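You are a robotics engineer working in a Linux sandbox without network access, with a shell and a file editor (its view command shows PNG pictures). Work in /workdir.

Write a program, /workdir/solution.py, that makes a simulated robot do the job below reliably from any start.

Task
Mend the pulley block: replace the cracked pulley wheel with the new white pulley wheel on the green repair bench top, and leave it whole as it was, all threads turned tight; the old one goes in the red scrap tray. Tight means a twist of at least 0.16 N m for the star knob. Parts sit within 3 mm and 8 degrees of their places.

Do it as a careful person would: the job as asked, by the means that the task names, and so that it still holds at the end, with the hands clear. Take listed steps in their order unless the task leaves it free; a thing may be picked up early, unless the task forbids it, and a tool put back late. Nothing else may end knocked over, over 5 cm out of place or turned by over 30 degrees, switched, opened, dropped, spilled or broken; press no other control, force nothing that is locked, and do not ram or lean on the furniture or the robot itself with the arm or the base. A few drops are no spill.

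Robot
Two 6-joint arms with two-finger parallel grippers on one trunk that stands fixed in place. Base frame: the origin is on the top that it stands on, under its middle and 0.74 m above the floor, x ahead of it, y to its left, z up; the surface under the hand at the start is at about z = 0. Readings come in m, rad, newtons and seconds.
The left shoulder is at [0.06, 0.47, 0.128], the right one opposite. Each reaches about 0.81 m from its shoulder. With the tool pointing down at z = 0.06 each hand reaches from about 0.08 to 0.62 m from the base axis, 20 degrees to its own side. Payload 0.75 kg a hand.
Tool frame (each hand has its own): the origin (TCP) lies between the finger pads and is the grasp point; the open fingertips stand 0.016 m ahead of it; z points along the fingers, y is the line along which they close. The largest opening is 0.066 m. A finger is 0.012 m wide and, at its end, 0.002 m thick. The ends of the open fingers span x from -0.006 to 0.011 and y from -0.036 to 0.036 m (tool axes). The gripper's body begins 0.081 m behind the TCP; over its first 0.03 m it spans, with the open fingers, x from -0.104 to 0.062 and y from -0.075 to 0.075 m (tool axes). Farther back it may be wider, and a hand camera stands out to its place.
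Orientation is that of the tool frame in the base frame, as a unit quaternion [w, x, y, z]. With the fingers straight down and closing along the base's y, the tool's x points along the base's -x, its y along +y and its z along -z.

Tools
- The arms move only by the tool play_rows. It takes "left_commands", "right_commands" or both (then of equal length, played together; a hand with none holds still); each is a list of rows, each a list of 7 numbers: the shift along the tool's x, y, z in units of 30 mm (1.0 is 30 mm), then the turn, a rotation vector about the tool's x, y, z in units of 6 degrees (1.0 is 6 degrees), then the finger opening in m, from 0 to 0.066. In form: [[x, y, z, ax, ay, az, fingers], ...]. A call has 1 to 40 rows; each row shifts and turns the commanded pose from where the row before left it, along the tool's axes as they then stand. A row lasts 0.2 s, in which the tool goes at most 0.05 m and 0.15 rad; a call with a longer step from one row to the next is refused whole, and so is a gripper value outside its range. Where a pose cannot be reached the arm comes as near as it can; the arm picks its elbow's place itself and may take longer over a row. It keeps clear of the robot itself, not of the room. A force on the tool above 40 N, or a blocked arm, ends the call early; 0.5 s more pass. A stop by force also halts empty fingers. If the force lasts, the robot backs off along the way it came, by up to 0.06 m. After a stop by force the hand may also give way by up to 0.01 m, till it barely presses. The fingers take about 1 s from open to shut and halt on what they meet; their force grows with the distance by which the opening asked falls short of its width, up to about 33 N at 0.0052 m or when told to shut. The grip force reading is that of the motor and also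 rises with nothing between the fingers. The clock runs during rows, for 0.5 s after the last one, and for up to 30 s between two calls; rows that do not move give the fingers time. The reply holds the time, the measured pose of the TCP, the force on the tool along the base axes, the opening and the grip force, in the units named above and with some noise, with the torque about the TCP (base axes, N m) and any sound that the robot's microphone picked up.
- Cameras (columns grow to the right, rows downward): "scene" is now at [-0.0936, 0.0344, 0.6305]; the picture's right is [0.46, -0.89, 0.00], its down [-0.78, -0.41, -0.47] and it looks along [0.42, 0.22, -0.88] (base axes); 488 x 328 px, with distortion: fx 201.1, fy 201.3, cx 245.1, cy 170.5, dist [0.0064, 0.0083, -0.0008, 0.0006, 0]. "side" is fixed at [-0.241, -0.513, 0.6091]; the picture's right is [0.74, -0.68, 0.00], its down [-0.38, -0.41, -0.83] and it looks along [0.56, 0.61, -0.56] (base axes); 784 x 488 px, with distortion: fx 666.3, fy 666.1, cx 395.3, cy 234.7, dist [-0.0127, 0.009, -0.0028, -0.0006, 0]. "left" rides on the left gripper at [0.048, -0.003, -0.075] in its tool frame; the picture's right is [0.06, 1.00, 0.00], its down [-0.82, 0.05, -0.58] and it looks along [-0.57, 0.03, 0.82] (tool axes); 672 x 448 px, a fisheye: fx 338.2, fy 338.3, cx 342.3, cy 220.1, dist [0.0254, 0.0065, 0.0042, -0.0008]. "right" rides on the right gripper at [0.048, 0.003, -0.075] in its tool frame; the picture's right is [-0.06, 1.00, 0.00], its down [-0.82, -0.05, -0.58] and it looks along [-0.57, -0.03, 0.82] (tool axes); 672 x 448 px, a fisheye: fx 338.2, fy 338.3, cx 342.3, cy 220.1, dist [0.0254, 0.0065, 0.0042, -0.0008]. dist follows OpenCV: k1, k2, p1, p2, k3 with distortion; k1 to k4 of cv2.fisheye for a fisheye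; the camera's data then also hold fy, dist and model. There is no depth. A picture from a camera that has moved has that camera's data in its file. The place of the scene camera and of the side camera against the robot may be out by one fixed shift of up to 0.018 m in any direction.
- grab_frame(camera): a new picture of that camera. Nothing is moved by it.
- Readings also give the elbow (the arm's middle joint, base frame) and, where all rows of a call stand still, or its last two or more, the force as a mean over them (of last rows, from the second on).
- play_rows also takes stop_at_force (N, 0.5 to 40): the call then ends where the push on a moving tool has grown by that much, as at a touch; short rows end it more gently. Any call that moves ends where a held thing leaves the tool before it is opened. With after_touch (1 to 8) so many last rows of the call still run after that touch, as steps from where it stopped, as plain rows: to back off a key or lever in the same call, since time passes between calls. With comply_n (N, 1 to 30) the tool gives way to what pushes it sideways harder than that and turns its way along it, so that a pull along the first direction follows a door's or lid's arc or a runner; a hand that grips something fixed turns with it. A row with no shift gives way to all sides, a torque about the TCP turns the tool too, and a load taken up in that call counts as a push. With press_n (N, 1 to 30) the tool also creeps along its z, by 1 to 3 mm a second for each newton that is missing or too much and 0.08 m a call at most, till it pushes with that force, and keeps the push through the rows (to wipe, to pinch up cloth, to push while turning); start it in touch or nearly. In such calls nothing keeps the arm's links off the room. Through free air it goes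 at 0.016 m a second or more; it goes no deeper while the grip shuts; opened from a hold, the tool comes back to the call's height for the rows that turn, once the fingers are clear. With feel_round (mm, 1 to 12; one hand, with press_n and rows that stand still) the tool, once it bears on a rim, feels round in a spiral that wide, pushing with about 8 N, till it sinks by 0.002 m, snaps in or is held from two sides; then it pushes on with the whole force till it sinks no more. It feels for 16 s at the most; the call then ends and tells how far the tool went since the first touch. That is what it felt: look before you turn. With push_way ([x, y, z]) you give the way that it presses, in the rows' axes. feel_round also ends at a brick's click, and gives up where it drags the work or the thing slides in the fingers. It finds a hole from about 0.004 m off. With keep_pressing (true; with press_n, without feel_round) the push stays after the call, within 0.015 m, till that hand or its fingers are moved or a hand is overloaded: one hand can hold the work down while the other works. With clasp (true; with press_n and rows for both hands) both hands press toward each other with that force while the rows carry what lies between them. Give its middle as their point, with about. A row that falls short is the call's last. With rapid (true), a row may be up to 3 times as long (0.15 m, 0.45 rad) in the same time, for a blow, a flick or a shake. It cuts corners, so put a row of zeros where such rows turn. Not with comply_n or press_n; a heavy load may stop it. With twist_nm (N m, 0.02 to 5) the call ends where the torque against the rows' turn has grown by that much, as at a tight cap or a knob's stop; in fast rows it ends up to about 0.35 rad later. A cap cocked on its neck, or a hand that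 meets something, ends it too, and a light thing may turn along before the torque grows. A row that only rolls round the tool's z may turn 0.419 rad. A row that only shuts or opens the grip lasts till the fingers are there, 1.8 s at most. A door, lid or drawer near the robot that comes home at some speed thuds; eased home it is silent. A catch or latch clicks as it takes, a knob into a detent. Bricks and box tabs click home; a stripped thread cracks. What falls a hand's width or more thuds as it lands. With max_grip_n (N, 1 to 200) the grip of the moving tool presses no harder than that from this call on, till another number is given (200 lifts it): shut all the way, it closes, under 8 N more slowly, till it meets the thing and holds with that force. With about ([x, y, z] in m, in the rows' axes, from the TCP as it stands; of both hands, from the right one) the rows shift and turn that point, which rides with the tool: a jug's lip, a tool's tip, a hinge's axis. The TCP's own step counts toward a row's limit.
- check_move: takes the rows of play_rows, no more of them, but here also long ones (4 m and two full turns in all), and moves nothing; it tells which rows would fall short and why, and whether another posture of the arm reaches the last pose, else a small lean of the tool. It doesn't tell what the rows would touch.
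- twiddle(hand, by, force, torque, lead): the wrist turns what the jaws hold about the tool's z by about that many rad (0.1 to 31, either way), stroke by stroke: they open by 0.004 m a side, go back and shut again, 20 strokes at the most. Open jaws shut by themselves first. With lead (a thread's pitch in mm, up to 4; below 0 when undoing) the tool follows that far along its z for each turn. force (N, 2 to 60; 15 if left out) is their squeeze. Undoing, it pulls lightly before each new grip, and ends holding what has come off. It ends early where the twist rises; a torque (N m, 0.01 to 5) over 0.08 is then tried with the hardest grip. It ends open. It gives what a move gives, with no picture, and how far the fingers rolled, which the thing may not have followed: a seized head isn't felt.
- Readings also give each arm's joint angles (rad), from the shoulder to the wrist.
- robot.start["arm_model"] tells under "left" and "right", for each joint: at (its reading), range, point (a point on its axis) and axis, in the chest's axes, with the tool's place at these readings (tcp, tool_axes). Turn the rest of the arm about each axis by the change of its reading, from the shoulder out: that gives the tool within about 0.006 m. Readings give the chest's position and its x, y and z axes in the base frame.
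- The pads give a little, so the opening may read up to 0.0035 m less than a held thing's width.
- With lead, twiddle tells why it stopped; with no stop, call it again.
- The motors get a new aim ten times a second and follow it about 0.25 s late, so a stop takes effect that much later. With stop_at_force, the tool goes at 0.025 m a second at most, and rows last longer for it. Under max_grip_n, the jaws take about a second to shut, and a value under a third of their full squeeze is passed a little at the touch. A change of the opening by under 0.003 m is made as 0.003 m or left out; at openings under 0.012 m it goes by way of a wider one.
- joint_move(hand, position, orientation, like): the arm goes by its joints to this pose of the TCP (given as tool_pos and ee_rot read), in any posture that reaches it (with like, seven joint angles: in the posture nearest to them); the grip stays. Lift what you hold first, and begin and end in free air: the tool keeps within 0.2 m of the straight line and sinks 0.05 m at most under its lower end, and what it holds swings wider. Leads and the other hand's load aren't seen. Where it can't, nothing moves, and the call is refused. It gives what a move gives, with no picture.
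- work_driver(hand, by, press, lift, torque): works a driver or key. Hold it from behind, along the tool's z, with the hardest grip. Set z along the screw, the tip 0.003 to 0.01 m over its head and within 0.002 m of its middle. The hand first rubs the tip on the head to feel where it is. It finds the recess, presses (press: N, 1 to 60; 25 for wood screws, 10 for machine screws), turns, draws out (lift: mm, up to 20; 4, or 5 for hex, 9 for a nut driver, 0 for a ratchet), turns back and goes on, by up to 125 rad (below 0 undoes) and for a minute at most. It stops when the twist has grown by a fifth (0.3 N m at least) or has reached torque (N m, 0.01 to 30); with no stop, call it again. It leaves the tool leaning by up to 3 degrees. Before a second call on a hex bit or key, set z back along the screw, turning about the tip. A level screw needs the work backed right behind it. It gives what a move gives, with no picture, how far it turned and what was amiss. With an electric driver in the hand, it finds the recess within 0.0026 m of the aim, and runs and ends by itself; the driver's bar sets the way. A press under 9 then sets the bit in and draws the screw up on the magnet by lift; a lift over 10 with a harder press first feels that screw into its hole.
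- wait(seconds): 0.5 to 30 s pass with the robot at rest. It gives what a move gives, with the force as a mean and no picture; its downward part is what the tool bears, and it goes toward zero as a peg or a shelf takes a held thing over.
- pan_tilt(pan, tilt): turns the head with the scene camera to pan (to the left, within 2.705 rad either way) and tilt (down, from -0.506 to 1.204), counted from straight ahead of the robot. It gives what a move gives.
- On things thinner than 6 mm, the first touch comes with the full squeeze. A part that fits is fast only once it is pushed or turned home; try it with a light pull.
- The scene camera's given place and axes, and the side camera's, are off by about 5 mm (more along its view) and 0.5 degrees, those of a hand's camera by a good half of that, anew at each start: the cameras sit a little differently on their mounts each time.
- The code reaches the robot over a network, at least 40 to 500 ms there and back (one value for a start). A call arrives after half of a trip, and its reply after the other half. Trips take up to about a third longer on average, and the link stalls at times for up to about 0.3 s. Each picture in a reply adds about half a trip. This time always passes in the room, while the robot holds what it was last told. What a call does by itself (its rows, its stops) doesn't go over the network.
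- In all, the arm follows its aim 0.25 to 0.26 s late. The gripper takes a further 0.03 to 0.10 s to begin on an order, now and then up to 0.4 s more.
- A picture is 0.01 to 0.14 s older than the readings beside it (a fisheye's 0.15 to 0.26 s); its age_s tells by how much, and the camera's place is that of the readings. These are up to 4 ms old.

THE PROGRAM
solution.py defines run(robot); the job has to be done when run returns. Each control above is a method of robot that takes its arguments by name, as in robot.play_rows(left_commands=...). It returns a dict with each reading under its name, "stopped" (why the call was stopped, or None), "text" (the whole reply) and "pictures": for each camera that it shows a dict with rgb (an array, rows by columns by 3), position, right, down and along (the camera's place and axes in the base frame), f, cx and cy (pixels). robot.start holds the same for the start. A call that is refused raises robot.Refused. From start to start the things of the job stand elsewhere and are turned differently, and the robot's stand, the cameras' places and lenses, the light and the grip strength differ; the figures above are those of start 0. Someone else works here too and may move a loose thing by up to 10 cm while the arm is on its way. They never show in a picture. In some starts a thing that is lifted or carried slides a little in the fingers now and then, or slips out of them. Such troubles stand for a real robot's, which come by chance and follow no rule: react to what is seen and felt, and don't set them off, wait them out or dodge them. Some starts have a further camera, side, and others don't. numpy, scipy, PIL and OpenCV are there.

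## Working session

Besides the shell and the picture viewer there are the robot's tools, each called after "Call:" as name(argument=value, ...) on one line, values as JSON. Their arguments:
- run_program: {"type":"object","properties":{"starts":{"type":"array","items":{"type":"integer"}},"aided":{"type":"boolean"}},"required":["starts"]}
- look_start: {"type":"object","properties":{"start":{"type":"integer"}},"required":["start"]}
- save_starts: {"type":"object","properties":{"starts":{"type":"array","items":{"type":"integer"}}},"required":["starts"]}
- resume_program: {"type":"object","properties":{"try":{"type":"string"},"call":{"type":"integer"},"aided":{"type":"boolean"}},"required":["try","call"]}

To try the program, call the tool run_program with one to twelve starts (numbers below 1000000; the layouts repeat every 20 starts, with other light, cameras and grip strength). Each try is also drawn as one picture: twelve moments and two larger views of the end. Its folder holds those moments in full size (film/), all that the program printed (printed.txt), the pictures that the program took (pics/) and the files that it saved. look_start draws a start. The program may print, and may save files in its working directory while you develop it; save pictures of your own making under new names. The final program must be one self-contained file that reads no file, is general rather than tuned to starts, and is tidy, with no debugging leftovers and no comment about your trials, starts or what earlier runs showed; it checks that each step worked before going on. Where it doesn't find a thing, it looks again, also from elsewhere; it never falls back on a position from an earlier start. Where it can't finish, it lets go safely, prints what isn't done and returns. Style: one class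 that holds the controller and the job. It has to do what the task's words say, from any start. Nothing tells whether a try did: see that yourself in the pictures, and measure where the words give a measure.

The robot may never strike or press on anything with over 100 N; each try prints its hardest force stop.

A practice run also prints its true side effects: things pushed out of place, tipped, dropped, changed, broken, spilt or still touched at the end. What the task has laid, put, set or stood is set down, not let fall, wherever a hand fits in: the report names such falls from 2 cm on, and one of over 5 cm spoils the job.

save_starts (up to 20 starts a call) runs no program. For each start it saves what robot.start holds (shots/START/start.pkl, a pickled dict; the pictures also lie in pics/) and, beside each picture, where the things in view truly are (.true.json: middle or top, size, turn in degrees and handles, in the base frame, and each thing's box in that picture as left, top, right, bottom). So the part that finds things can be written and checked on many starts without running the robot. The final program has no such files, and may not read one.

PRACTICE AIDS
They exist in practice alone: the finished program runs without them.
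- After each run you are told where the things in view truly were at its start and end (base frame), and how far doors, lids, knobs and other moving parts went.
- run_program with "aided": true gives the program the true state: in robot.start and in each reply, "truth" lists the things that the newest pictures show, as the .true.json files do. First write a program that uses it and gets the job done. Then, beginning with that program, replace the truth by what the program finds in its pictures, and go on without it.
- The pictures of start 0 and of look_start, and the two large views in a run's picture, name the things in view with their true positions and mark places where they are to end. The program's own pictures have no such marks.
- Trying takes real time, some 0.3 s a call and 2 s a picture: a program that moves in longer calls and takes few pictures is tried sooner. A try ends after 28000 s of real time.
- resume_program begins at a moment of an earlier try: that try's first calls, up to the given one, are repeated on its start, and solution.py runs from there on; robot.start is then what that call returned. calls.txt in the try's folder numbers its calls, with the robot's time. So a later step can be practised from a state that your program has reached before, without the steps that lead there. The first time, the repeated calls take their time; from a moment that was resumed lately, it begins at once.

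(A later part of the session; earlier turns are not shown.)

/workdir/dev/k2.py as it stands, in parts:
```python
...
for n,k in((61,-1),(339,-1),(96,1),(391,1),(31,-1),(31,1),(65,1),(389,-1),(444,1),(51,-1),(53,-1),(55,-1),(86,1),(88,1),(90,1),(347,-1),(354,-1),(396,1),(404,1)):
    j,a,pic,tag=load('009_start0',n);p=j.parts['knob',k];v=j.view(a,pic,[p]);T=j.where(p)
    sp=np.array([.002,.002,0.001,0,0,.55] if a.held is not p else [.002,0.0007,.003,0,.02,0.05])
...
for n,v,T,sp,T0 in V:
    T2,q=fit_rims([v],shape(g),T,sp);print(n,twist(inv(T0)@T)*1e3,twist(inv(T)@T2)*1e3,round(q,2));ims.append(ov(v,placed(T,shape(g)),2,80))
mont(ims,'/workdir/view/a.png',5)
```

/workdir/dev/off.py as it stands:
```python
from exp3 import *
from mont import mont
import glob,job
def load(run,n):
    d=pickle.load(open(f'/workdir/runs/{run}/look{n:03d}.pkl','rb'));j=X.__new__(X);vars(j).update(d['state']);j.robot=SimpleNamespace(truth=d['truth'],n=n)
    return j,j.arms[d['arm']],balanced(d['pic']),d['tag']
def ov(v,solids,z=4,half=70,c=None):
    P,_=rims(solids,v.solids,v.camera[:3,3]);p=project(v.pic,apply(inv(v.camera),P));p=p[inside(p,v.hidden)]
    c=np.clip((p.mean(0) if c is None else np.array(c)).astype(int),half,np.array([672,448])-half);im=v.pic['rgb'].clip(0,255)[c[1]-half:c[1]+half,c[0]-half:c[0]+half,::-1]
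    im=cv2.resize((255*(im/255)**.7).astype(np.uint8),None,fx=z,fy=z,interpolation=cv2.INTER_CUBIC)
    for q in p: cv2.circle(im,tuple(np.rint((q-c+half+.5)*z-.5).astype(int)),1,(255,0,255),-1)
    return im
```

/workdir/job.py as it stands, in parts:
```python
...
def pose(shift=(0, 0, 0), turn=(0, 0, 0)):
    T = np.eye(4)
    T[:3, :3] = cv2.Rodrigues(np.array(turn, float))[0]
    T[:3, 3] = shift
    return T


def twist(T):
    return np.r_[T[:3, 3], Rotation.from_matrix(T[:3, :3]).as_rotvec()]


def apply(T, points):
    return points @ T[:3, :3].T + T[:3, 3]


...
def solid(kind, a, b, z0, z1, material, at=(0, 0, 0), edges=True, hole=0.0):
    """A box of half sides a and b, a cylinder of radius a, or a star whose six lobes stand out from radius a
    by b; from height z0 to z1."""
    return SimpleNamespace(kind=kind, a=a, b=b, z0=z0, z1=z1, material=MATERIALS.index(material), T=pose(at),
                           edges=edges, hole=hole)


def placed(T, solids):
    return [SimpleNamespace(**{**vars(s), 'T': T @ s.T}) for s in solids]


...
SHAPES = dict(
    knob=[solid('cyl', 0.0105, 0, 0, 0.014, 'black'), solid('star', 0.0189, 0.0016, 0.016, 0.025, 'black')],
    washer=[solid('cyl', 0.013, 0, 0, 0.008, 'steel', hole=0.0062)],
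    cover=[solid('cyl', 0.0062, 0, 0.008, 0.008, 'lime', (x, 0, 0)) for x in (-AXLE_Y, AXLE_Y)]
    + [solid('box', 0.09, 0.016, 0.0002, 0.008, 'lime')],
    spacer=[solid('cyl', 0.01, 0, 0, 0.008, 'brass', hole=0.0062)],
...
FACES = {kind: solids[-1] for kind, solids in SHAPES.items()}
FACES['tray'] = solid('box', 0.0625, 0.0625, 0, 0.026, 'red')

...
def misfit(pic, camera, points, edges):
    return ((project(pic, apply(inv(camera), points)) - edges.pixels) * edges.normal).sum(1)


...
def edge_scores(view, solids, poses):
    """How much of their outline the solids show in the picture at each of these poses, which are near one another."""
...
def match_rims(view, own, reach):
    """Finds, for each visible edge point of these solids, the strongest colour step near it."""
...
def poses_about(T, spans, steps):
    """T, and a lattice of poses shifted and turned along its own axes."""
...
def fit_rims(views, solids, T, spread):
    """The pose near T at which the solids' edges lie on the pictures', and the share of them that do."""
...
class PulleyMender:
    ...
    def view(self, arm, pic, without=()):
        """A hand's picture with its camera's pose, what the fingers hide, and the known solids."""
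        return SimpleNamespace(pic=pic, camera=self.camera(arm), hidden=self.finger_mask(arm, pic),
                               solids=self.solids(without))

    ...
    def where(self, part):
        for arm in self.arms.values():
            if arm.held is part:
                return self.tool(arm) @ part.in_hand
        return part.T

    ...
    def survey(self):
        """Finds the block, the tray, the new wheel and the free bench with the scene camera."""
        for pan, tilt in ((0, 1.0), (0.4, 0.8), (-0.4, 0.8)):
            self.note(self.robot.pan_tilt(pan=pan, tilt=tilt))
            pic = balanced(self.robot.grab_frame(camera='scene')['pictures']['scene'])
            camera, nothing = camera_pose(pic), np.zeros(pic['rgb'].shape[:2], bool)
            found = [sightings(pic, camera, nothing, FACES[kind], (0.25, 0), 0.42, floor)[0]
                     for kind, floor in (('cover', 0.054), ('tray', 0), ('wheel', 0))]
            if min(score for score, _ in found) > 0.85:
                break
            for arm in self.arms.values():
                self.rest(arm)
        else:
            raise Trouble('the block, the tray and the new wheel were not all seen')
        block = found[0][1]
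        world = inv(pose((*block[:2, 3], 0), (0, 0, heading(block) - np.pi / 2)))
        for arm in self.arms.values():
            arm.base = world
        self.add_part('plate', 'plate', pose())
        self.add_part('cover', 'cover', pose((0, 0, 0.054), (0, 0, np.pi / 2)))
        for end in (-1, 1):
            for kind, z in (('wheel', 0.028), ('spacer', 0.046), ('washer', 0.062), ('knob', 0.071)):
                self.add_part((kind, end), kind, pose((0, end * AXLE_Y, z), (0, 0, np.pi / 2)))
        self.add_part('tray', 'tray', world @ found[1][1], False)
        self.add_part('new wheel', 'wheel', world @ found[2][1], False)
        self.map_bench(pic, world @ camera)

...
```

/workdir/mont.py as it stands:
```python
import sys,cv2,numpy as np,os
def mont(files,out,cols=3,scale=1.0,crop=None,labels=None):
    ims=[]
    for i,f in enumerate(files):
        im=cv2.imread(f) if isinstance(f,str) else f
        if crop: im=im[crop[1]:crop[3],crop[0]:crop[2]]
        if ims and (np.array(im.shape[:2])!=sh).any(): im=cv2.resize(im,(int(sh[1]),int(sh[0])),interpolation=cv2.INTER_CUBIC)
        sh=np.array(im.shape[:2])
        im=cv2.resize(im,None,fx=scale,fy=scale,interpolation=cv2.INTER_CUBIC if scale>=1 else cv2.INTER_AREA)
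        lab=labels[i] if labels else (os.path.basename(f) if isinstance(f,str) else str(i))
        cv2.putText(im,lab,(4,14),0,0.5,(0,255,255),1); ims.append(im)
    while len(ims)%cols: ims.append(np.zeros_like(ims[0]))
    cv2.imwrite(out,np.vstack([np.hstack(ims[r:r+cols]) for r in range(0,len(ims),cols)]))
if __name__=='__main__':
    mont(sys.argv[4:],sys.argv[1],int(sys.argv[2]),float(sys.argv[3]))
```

View /workdir/view/a.png

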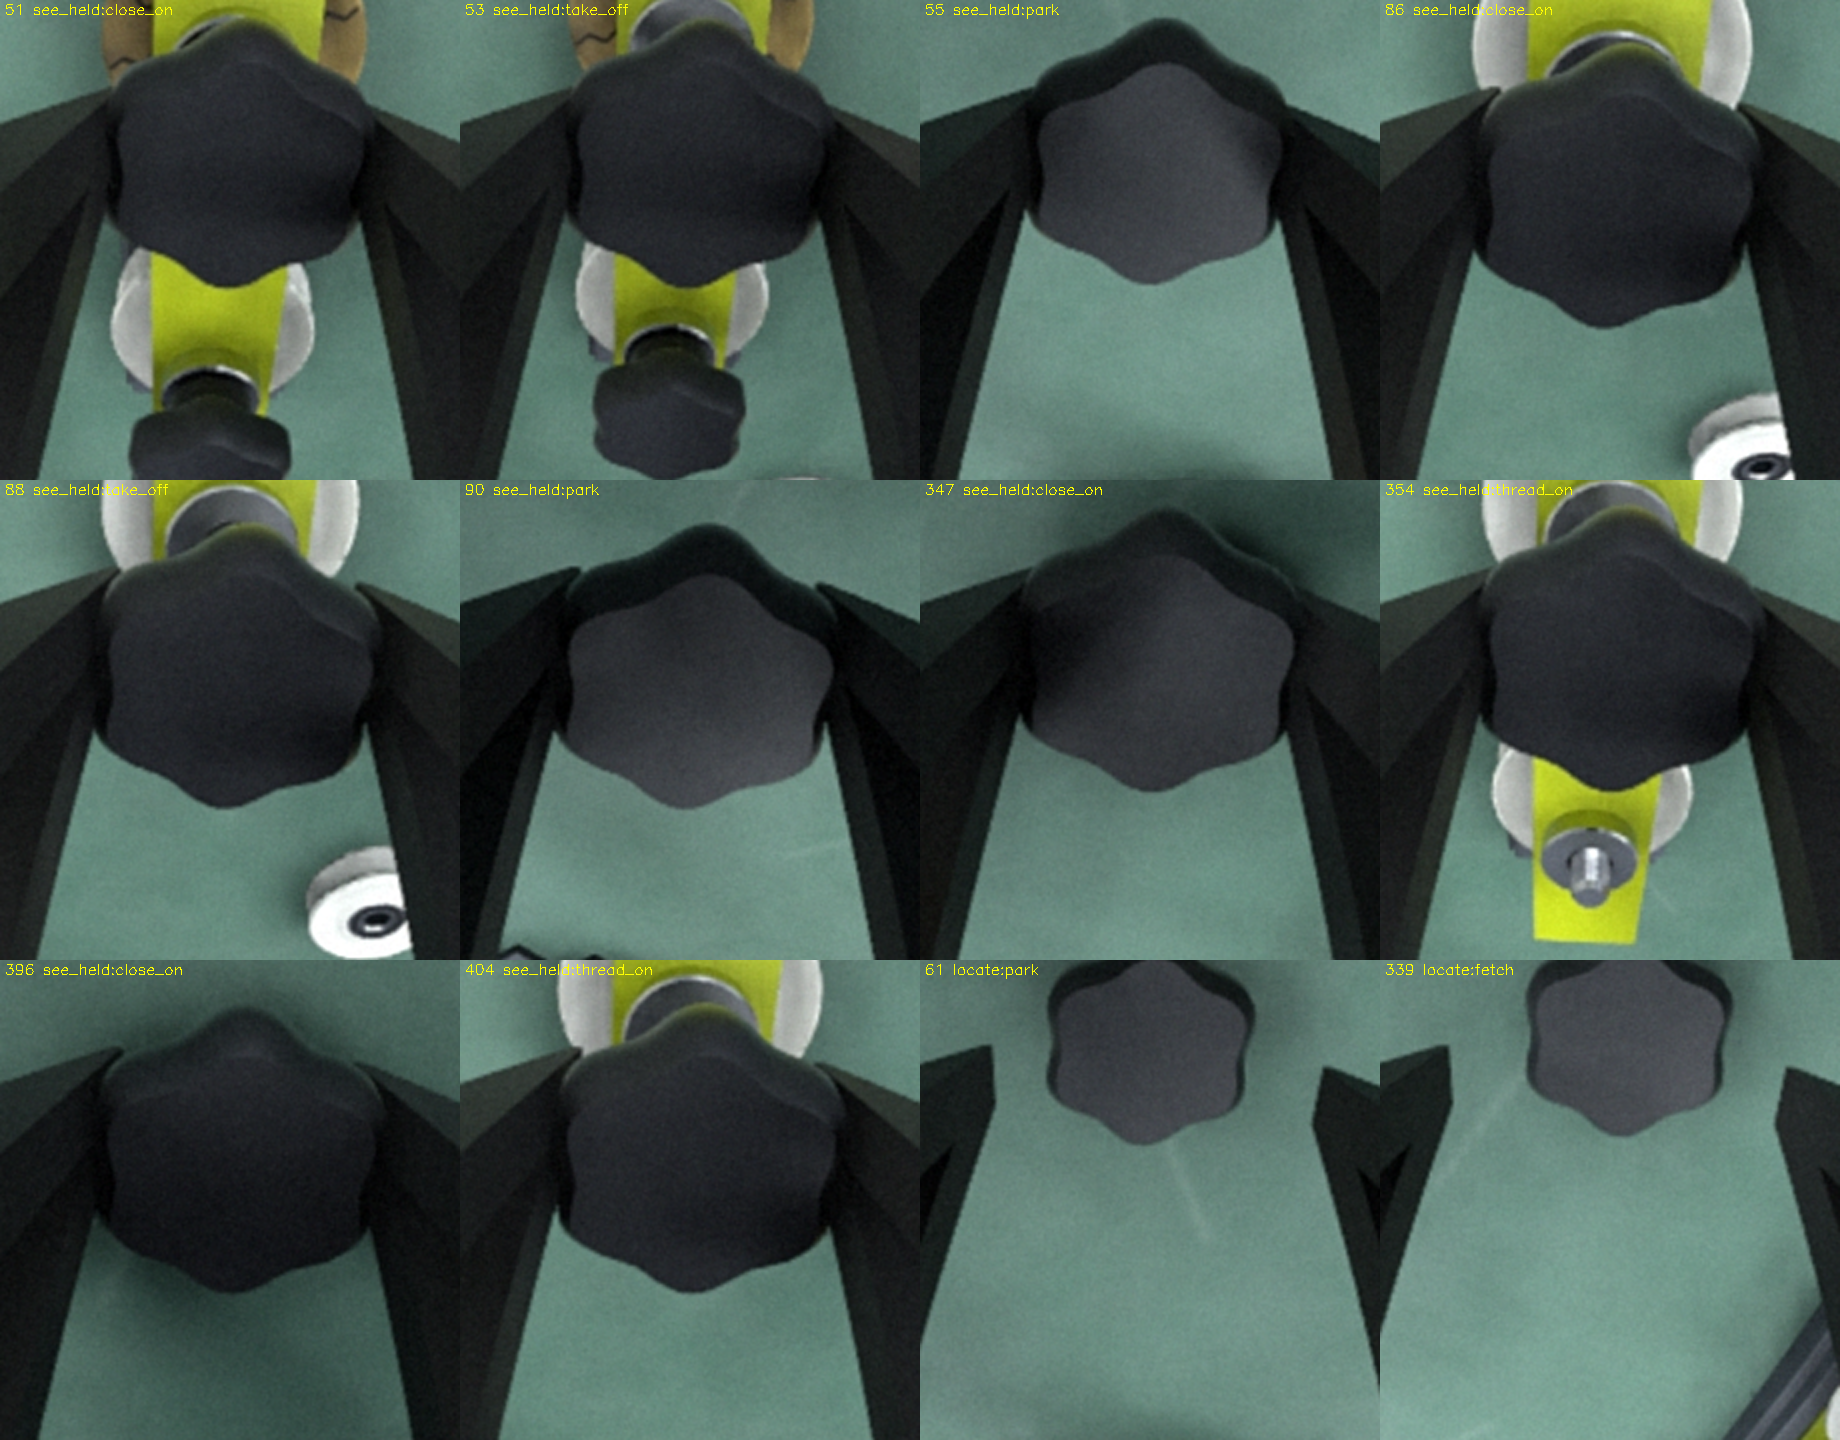

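```bash
cd /workdir/dev && sed -i 's/^def pts/V=[w for w in V if match_rims(w[1],placed(w[2],shape(g)),3) is not None]\ndef pts/' k2.py && sed -i 's/ov(v,placed(T,shape(g)),2,80))/ov(v,placed(T,shape(g)),2,80)) if n in (61,31,51,55,90,347,396,404) else 0/; s/a.png.,5)/a.png'"'"',5)/' k2.py && time python3 k2.py
```

```text
[17.16  1.28 19.46  1.33 17.56] 208.653529120821
[17.13  1.29 19.68  1.26 18.55] 202.71183757221434
[17.1   1.29 19.8   1.24 19.11] 181.46536831440787
[17.07  1.29 19.83  1.26 19.32] 163.61922924701207
[17.07  1.28 19.84  1.26 19.35] 163.38165165810602
61 [  0.36   0.28   0.17   0.03  -0.11 -13.53] [-0.02  0.01 -0.02  0.   -0.   -5.41] 0.78
339 [-0.73  0.34 -0.03  0.03 -0.11 -8.2 ] [-0.03  0.    0.06  0.   -0.   -5.08] 0.78
96 [  0.68   0.11   0.15   0.04  -0.08 -60.54] [-0.02  0.01 -0.02  0.   -0.   -2.45] 0.76
391 [ 0.12 -0.47 -0.06  0.07  0.03 -5.45] [ 0.01  0.12 -0.44  0.    0.    1.89] 0.82
31 [-0.01 -0.44 -0.25 -0.01  0.06 -3.51] [-0.03  0.01 -0.14 -0.    0.    1.69] 0.82
65 [ 0.29  0.43 -0.47  0.01  0.08 -8.91] [-0.03 -0.   -0.16  0.    0.    2.42] 0.85
389 [ -0.16   0.35  -0.47   0.01   0.02 130.09] [ 0.   -0.14 -0.36  0.   -0.    1.56] 0.56
444 [   0.12   -0.     -0.2     0.01    0.01 -396.03] [ 0.01 -0.07 -0.19  0.    0.    0.26] 0.58
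51 [ -0.38  -0.14   0.38   0.02  13.19 -14.94] [-0.26 -0.02  0.17  0.    6.89 -1.62] 0.71
53 [ -0.06  -0.03   0.02   0.01   8.67 -10.99] [-0.12 -0.    0.06 -0.    4.01 -2.24] 0.62
55 [-0.56  0.08 -0.65 -0.01 36.27 -2.76] [-0.61  0.03  0.39 -0.   16.47  0.63] 0.83
86 [ -0.72  -0.44   0.83   0.09  21.64 -59.14] [-0.59 -0.    0.36  0.   18.35  2.93] 0.69
88 [ -0.61  -0.39   0.78   0.09  20.02 -43.19] [-0.43 -0.02  0.27  0.   13.65  0.24] 0.71
90 [ -0.72  -0.29   0.88   0.03  28.35 -51.84] [-0.41 -0.02  0.26  0.    9.9  -1.51] 0.88
347 [-1.07  0.19  0.04 -0.05  8.52 -5.82] [-0.22  0.    0.14 -0.    6.03  1.03] 0.79
354 [-1.47  0.03  0.29  0.04 14.97  4.85] [-0.38 -0.01  0.27  0.    9.9   3.69] 0.71
396 [-0.68  0.16 -0.02 -0.01  5.25  8.55] [ 0.03  0.01 -0.05 -0.    1.2  -3.3 ] 0.63
404 [-1.34  0.17  0.44 -0.01 16.28  6.74] [-0.24  0.02  0.13 -0.    8.26 -2.28] 0.71
real	0m10.222s
user	0m12.966s
sys	0m0.248s
```

View /workdir/view/a.png

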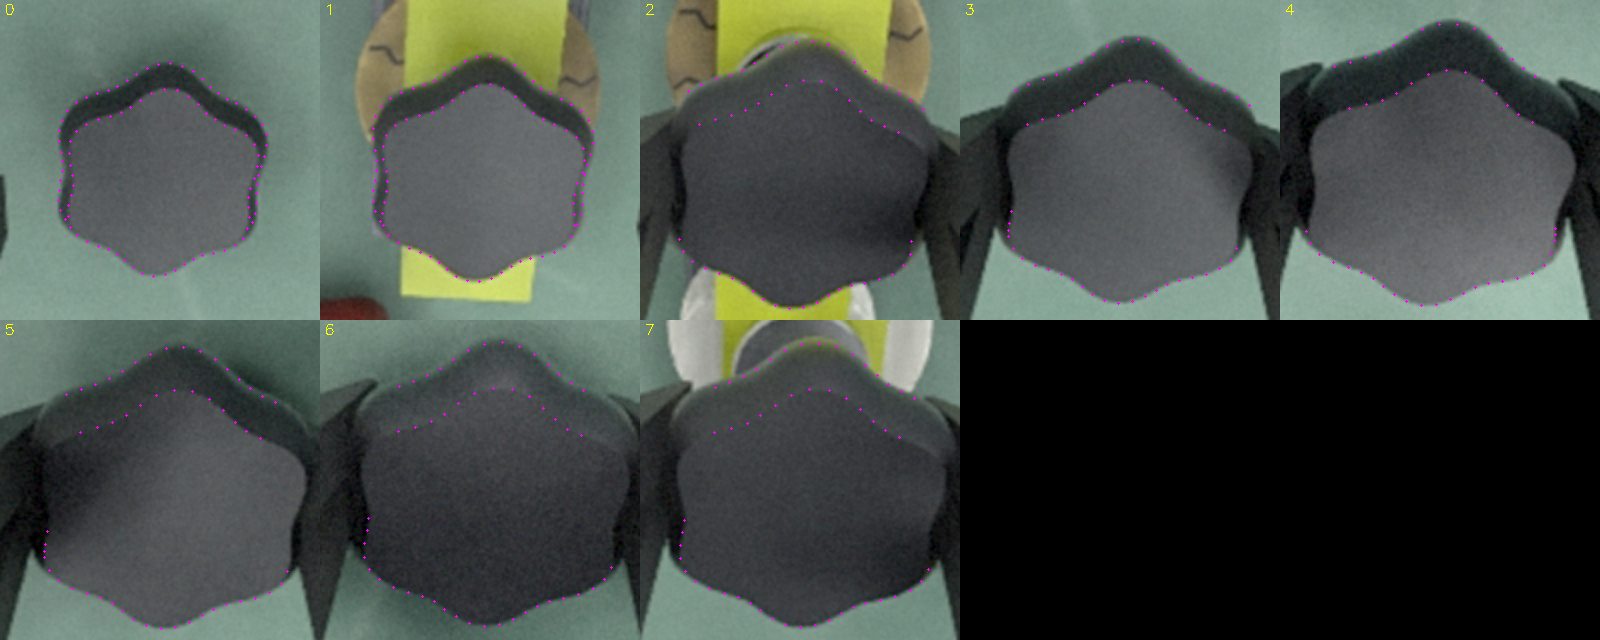

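```bash
cd /workdir && python3 - <<'E'
s=open('job.py').read()
s=s.replace("""    knob=[solid('cyl', 0.0105, 0, 0, 0.014, 'black'), solid('star', 0.0189, 0.0016, 0.016, 0.025, 'black')],
""","""    knob=[solid('cyl', 0.0105, 0, 0, 0.016, 'black'), solid('star', 0.0198, 0.0013, 0.0193, 0.0193, 'black'),
          solid('star', 0.0171, 0.0013, 0.027, 0.027, 'black'),
          solid('star', 0.0167, 0.0013, 0.0193, 0.0268, 'black', edges=False)],
""")
s=s.replace("""FACES['tray'] = solid(""","""FACES['knob'] = solid('star', 0.019, 0.0013, 0, 0.026, 'black')
FACES['tray'] = solid(""")
open('job.py','w').write(s)
E
cd dev && cat > k3.py <<'E'
from off import *
ims=[]
for n in map(int,sys.argv[1:]):
    j,a,pic,tag=load('009_start0',n);p=a.held;v=j.view(a,pic,[p]);T=j.where(p)
    sp=np.array([.003,0.0004,.003,0,.02,0.02*(p.kind=='cover')])
    t0=time.time();H=poses_about(T,[.005,0,.005,0,0,0],[.0005]*3+[.05]*3);sc=edge_scores(v,SHAPES[p.kind],H);T1=H[sc.argmax()]
    T2,q=fit_rims([v],SHAPES[p.kind],T1,sp);print(n,p.kind,round(sc.max(),2),twist(inv(T)@T1)[:3]*1e3,twist(inv(T)@T2)*1e3,round(q,2),round(time.time()-t0,2));
    ims.append(ov(v,placed(T2,SHAPES[p.kind]),3 if p.kind in('washer','spacer') else 1,60 if p.kind in('washer','spacer') else 180))
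mont(ims,'/workdir/view/a.png',5,1,None,sys.argv[1:])
E
python3 k3.py 106 108 110 124 128 286 292 324 161 163 165 234 239 143 145 147 258 264 184 186 208 212
```

```text
106 washer 0.67 [-0.   0.  -0.5] [ 0.89  0.24 -2.4   0.    6.66 -0.  ] 0.92 0.03
108 washer 0.73 [ 0.5  0.  -2. ] [ 0.12  0.1  -1.22  0.   16.57 -0.  ] 0.85 0.04
110 washer 0.75 [ 0.  0. -1.] [ 0.08  0.1  -1.14  0.   19.74 -0.  ] 0.92 0.04
124 washer 0.62 [ 1.   0.  -2.5] [ 0.93  0.21 -2.33  0.    0.82 -0.  ] 0.9 0.03
128 washer 0.66 [ 1.   0.  -2.5] [ 0.21  0.19 -1.37 -0.   42.43  0.  ] 0.91 0.03
286 washer 0.67 [ 0.5 -0.  -1. ] [ 0.39  0.09 -0.64 -0.    3.54  0.  ] 0.66 0.03
292 washer 0.71 [ 1.  -0.  -1.5] [ 0.5   0.12 -0.87  0.   32.77 -0.  ] 0.94 0.03
324 washer 0.71 [-0.  -0.  -1.5] [-0.32  0.09 -0.7   0.   24.05 -0.  ] 0.89 0.03
161 spacer 0.57 [ 0.   0.  -2.5] [ 0.09  0.19 -2.14  0.    1.25 -0.  ] 0.66 0.03
163 spacer 0.65 [-0.5  0.  -0.5] [-0.22  0.18 -1.49 -0.   34.44  0.  ] 0.86 0.03
165 spacer 0.68 [ 1.  -0.  -4.5] [ 0.06  0.1  -2.05  0.   16.01 -0.  ] 0.78 0.03
234 spacer 0.74 [-1.  0. -1.] [-0.73  0.18 -1.5  -0.    6.57  0.  ] 0.8 0.03
239 spacer 0.66 [-2. -0.  1.] [-1.36  0.12 -0.3  -0.    7.84  0.  ] 0.79 0.03
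143 cover 0.65 [-0.5 -0.   0.5] [-0.51  0.05  0.66 -0.   -0.82 -2.75] 0.95 0.04
145 cover 0.64 [-1.  -0.   0.5] [-1.43  0.03  0.71  0.   -5.29 -2.83] 0.82 0.04
147 cover 0.66 [-1.5  0.   1. ] [-1.69  0.05  0.65  0.   -7.93 -2.18] 0.86 0.04
258 cover 0.69 [-0.5  0.   0.5] [-1.29  0.05  1.19  0.    2.19 -5.28] 0.88 0.04
264 cover 0.63 [-0.5 -0.   0.5] [-1.14  0.06  1.08 -0.    1.66 -5.64] 0.88 0.04
184 cracked 0.55 [0.5 0.  1. ] [ 0.17 -0.09  1.59  0.   18.01 -0.  ] 0.68 0.04
186 cracked 0.63 [0.5 0.  0.5] [ 0.27 -0.03  1.35 -0.   10.42  0.  ] 0.67 0.03
208 wheel 0.77 [-1.  0. -0.] [-1.25  0.12  0.84 -0.    0.48  0.  ] 0.67 0.04
212 wheel 0.71 [-1.  -0.   1.5] [-1.64  0.15  1.77 -0.   28.33  0.  ] 0.85 0.04
```

View /workdir/view/a.png

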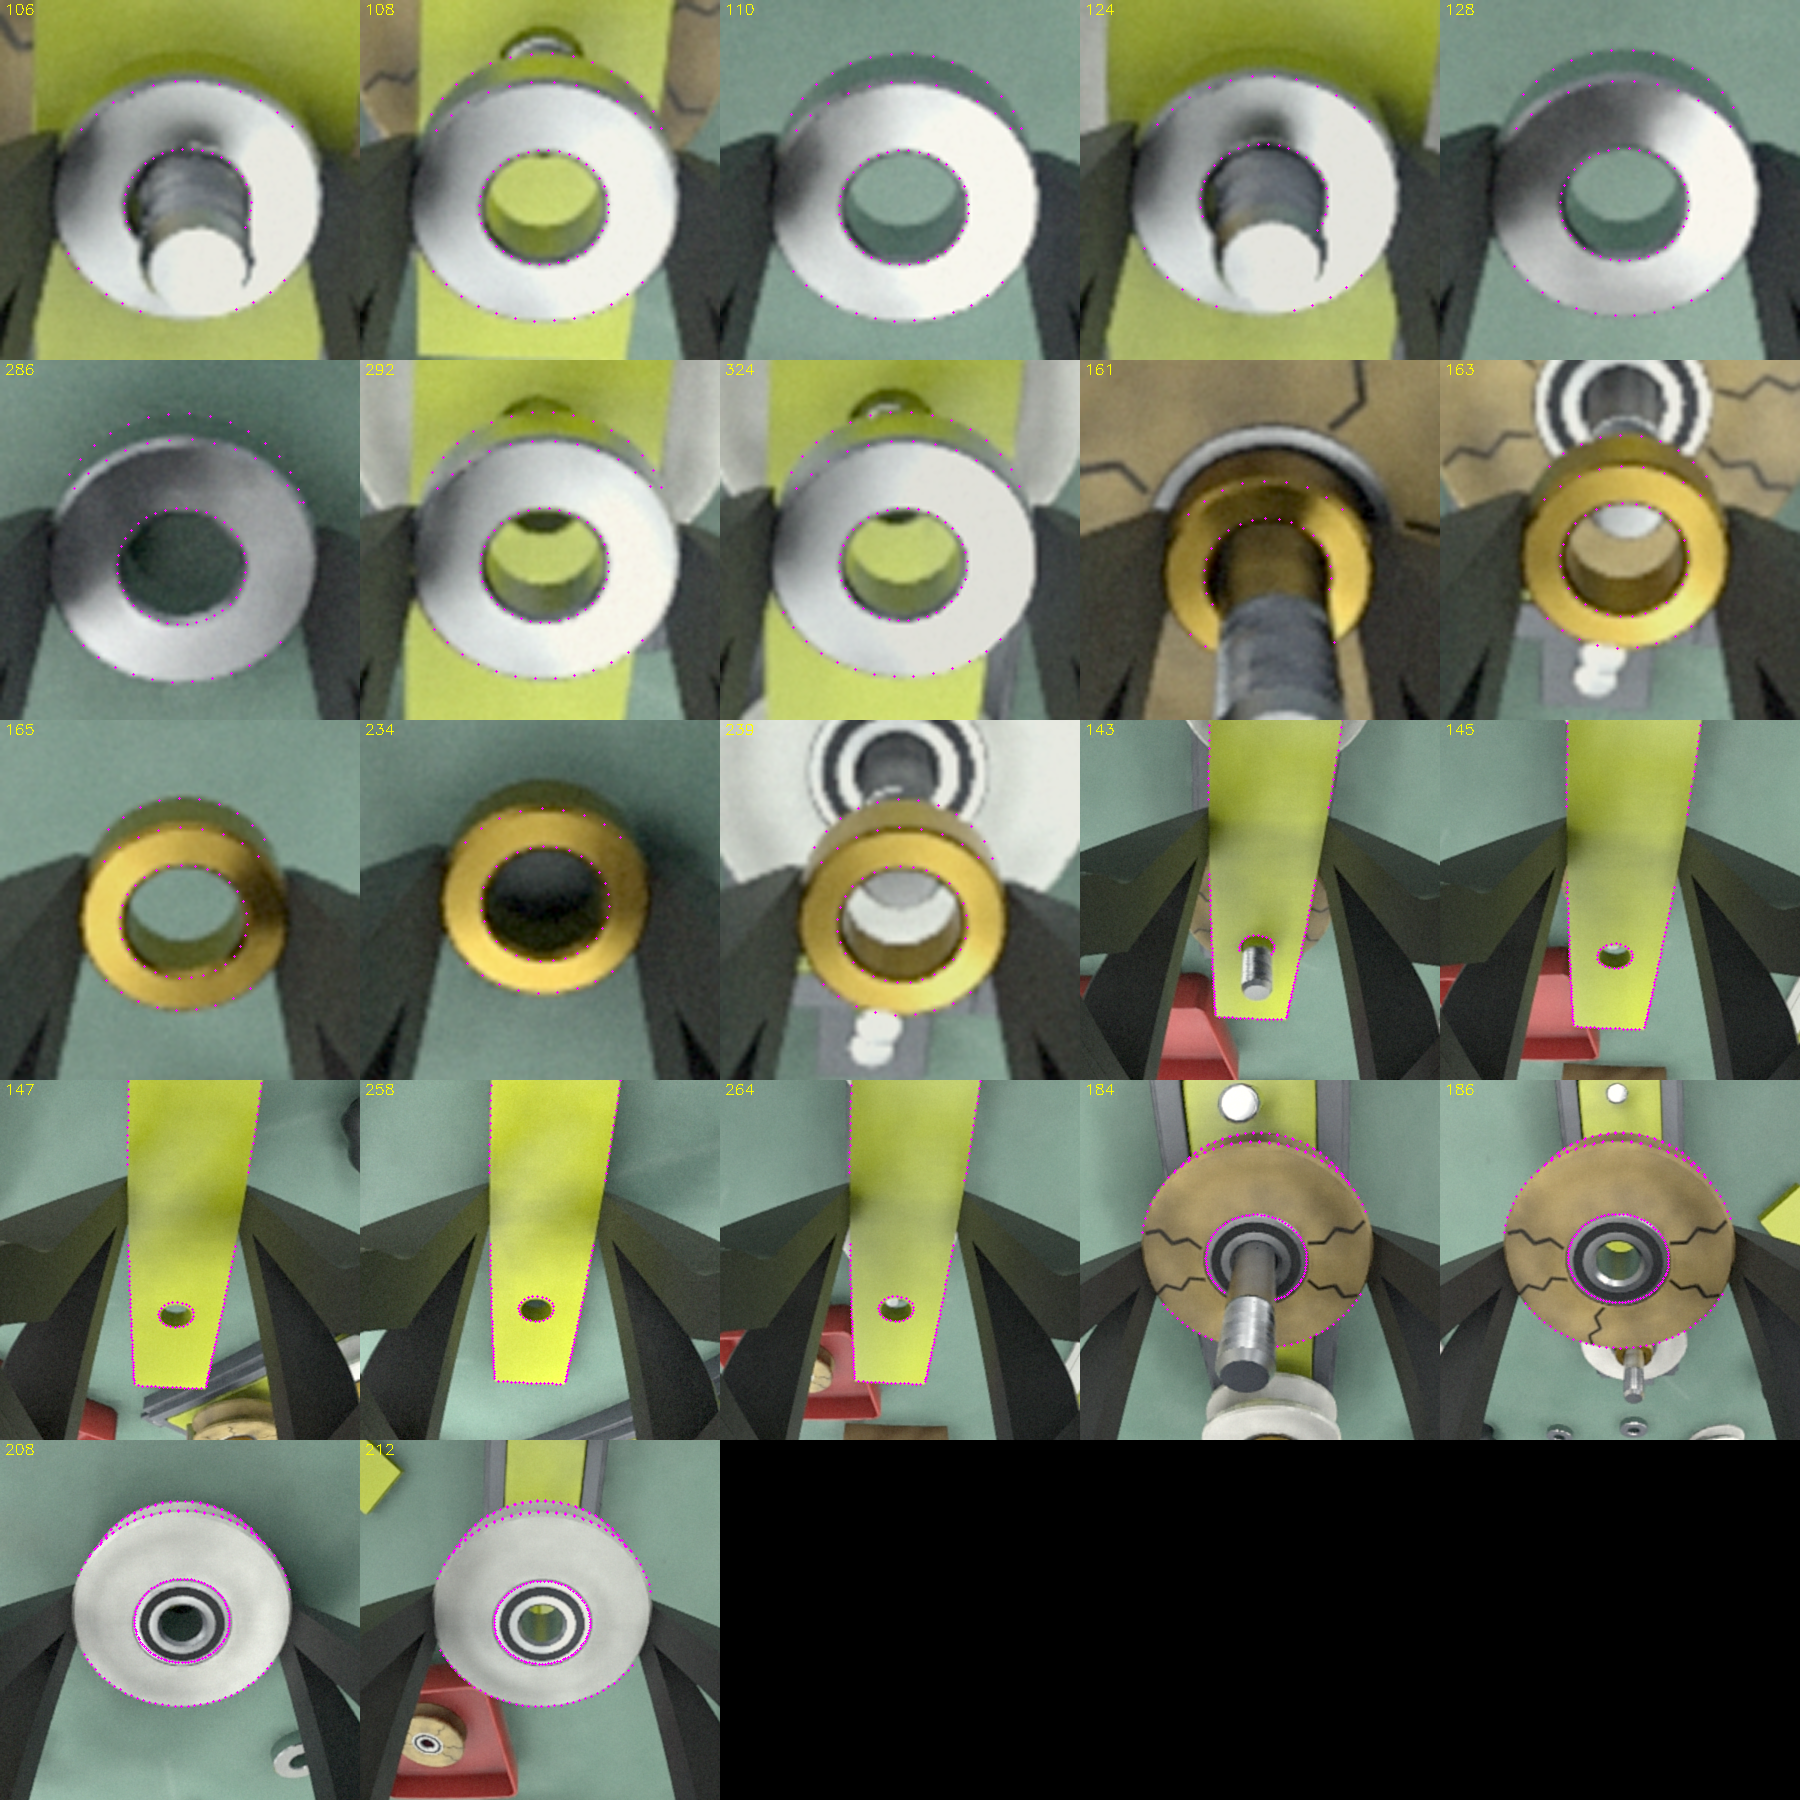

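```bash
cd /workdir/dev && cat > k4.py <<'E'
from off import *
from scipy.optimize import least_squares
kind=sys.argv[1]
body,rings,views=dict(
 washer=([solid('cyl',.0124,0,0,.0079,'steel',edges=False)],[(.0126,.008),(.0063,.008),(.013,.0003)],[(n,None) for n in(106,108,110,124,126,128,286,292,316,324)]+[(116,('washer',-1)),(279,('washer',-1)),(134,('washer',1)),(307,('washer',1)),(101,('washer',-1)),(120,('washer',1)),(305,('washer',-1)),(337,('washer',1))]),
 spacer=([solid('cyl',.0095,0,0,.0079,'steel',edges=False)],[(.0097,.008),(.0063,.008),(.01,.0003)],[(n,None) for n in(161,163,165,234,239)]+[(n,('spacer',-1)) for n in(171,227,157,248)]),
 wheel=([solid('cyl',.0288,0,.0157,.0167,'steel',edges=False),solid('cyl',.023,0,.002,.016,'steel',edges=False)],[(.0292,.0168),(.0292,.0012),(.0113,.0175),(.008,.0175)],[(n,None) for n in(184,186,208,212)]+[(n,'new wheel') for n in(200,202,225)]+[(178,('wheel',-1))]))[kind]
g=np.array(rings)
shape=lambda g: body+[solid('cyl',r,0,z,z,'steel') for r,z in g]
V=[]
for n,k in views:
    j,a,pic,tag=load('009_start0',n);p=a.held if k is None else j.parts[k];v=j.view(a,pic,[p]);T=j.where(p)
    sp=np.array([.002,.002,0.0007,0,0,0] if k else [.001,0.0004,.0007,0,.01,0])
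    H=poses_about(T,[.004,.004,0,0,0,0] if k else [.003,0,.001,0,0,0],[.0005]*3+[.05]*3);sc=edge_scores(v,shape(g),H);V.append([n,v,H[sc.argmax()],sp,T])
V=[w for w in V if match_rims(w[1],placed(w[2],shape(g)),3) is not None]
def pts(P,g0,g):
    r=np.hypot(P[:,0],P[:,1]);i=(abs(r[:,None]-g0[:,0])+abs(P[:,2:]-g0[:,1])).argmin(1);return np.c_[P[:,:2]*(g[i,0]/r)[:,None],g[i,1]]
N=g.size
for it,reach in enumerate((2.5,2,2,1.5)):
    M=[]
    for n,v,T,sp,T0 in V:
        e=match_rims(v,placed(T,shape(g)),reach);M.append((e,apply(inv(T),e.points)))
    def res(x):
        G=x[:N].reshape(-1,2)*1e-3;o=[(G-rings)[:,1]/(.0003 if kind=='wheel' else .00002)]
        for i,((n,v,T,sp,T0),(e,P)) in enumerate(zip(V,M)):
            d=x[N+6*i:N+6+6*i]*np.maximum(sp,1e-6);T1=T@pose(d[:3],d[3:]);r=misfit(v.pic,v.camera,apply(T1,pts(P,g,G)),e)
            o+=[r/np.sqrt(np.sqrt(1+(r/.5)**2)),twist(inv(T0)@T1)/np.maximum(sp,1e-4)]
        return np.concatenate(o)
    s=least_squares(res,np.r_[g.ravel()*1e3,np.zeros(6*len(V))],max_nfev=6);g=s.x[:N].reshape(-1,2)*1e-3;print(s.x[:N],s.cost)
    for i,w in enumerate(V): d=s.x[N+6*i:N+6+6*i]*np.maximum(w[3],1e-6);w[2]=w[2]@pose(d[:3],d[3:])
ims=[]
for n,v,T,sp,T0 in V:
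    T2,q=fit_rims([v],shape(g),T,sp*[3,1,4,1,1,1]);print(n,twist(inv(T0)@T2)*1e3,round(q,2));ims.append(ov(v,placed(T2,shape(g)),3,55) if kind!='wheel' else ov(v,placed(T2,shape(g)),2,120))
mont(ims,'/workdir/view/a.png',5 if kind!='wheel' else 4,1,None,[str(w[0]) for w in V])
E
for k in washer spacer wheel; do python3 k4.py $k; cp ../view/a.png ../view/$k.png; done
```

```text
[12.59  8.    6.1   8.   12.98  0.3 ] 133.6566422768499
[12.59  8.    6.1   8.   13.    0.3 ] 118.5608179823479
[12.59  8.    6.09  8.   13.    0.3 ] 116.37718506076908
[12.59  8.    6.1   8.   13.02  0.3 ] 96.88016622330125
106 [-0.35  0.13  0.17 -0.    4.64  0.  ] 0.88
108 [-0.25  0.09 -0.1   0.    2.46 -0.  ] 0.92
110 [-0.31  0.09  0.02  0.    2.34 -0.  ] 0.98
124 [-0.38  0.09  0.32  0.    2.54 -0.  ] 0.84
126 [-0.28  0.08  0.04  0.    1.54 -0.  ] 0.98
128 [-0.18  0.16 -0.22 -0.   11.72 -0.  ] 0.95
286 [ 0.22  0.13  0.19 -0.    5.18  0.  ] 0.77
292 [0.09 0.09 0.35 0.   6.56 0.  ] 0.97
316 [-0.64  0.11  0.24 -0.    8.09  0.  ] 0.83
324 [-0.74  0.08  0.47  0.    3.42 -0.  ] 0.91
116 [-0.08  0.22 -0.06  0.   -0.   -0.  ] 0.89
279 [-1.17 -0.31  0.28  0.   -0.   -0.  ] 0.86
134 [-0.6   0.04 -0.43  0.   -0.   -0.  ] 0.82
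307 [-0.91  0.11 -0.03  0.   -0.    0.  ] 0.81
101 [ 0.25 -0.5  -0.26 -0.    0.    0.  ] 0.89
120 [ 0.35 -0.46  0.05 -0.    0.    0.  ] 0.89
305 [ 0.08  0.07  0.54  0.   -0.    0.  ] 0.91
337 [-0.64  0.21 -0.36  0.   -0.    0.  ] 0.89
[ 9.6   8.    6.09  8.   10.1   0.3 ] 67.66224999495591
[ 9.6   8.    6.07  8.   10.13  0.3 ] 60.373607112509205
[ 9.6   8.    6.07  8.   10.14  0.3 ] 61.464571906555726
[ 9.59  8.    6.07  8.   10.13  0.3 ] 58.18098826324497
161 [-0.83  0.1  -0.19 -0.    2.96  0.  ] 0.58
163 [-0.62  0.15 -0.24 -0.    1.69  0.  ] 0.85
165 [-0.64  0.1  -0.13  0.   -5.37  0.  ] 0.85
234 [-1.28  0.11 -0.06  0.   -4.56  0.  ] 0.87
239 [-1.31  0.16 -0.04 -0.    1.54 -0.  ] 0.87
171 [-0.76  0.13 -1.44  0.   -0.    0.  ] 0.93
227 [-0.78  1.17 -1.2  -0.   -0.   -0.  ] 0.96
157 [ 1.43 -0.64  2.49 -0.   -0.    0.  ] 0.59
248 [-3.44 -0.51  3.96 -0.    0.   -0.  ] 0.65
[29.39 16.56 29.47  1.21 11.08 17.78  8.59 17.73] 100.19732668947941
[29.42 16.51 29.53  1.3  11.09 17.75  8.61 17.71] 80.24025137520935
[29.43 16.5  29.55  1.33 11.09 17.73  8.61 17.7 ] 82.5641068538507
[29.43 16.51 29.54  1.31 11.09 17.74  8.61 17.71] 82.20633518997705
184 [ 0.63 -0.17  1.1   0.    9.42 -0.  ] 0.93
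186 [ 0.65 -0.15  1.05  0.    8.65 -0.  ] 0.95
208 [-0.85  0.15  0.52 -0.    2.37  0.  ] 0.96
212 [-0.94  0.15  0.61 -0.    4.21 -0.  ] 0.94
200 [-4.03 -4.05  0.48  0.   -0.   -0.  ] 0.1
202 [ 0.72 -0.28 -0.36  0.    0.   -0.  ] 0.91
225 [-0.96  0.21 -0.69 -0.   -0.    0.  ] 0.87
178 [ 0.89  0.12 -0.92  0.    0.   -0.  ] 0.89
```

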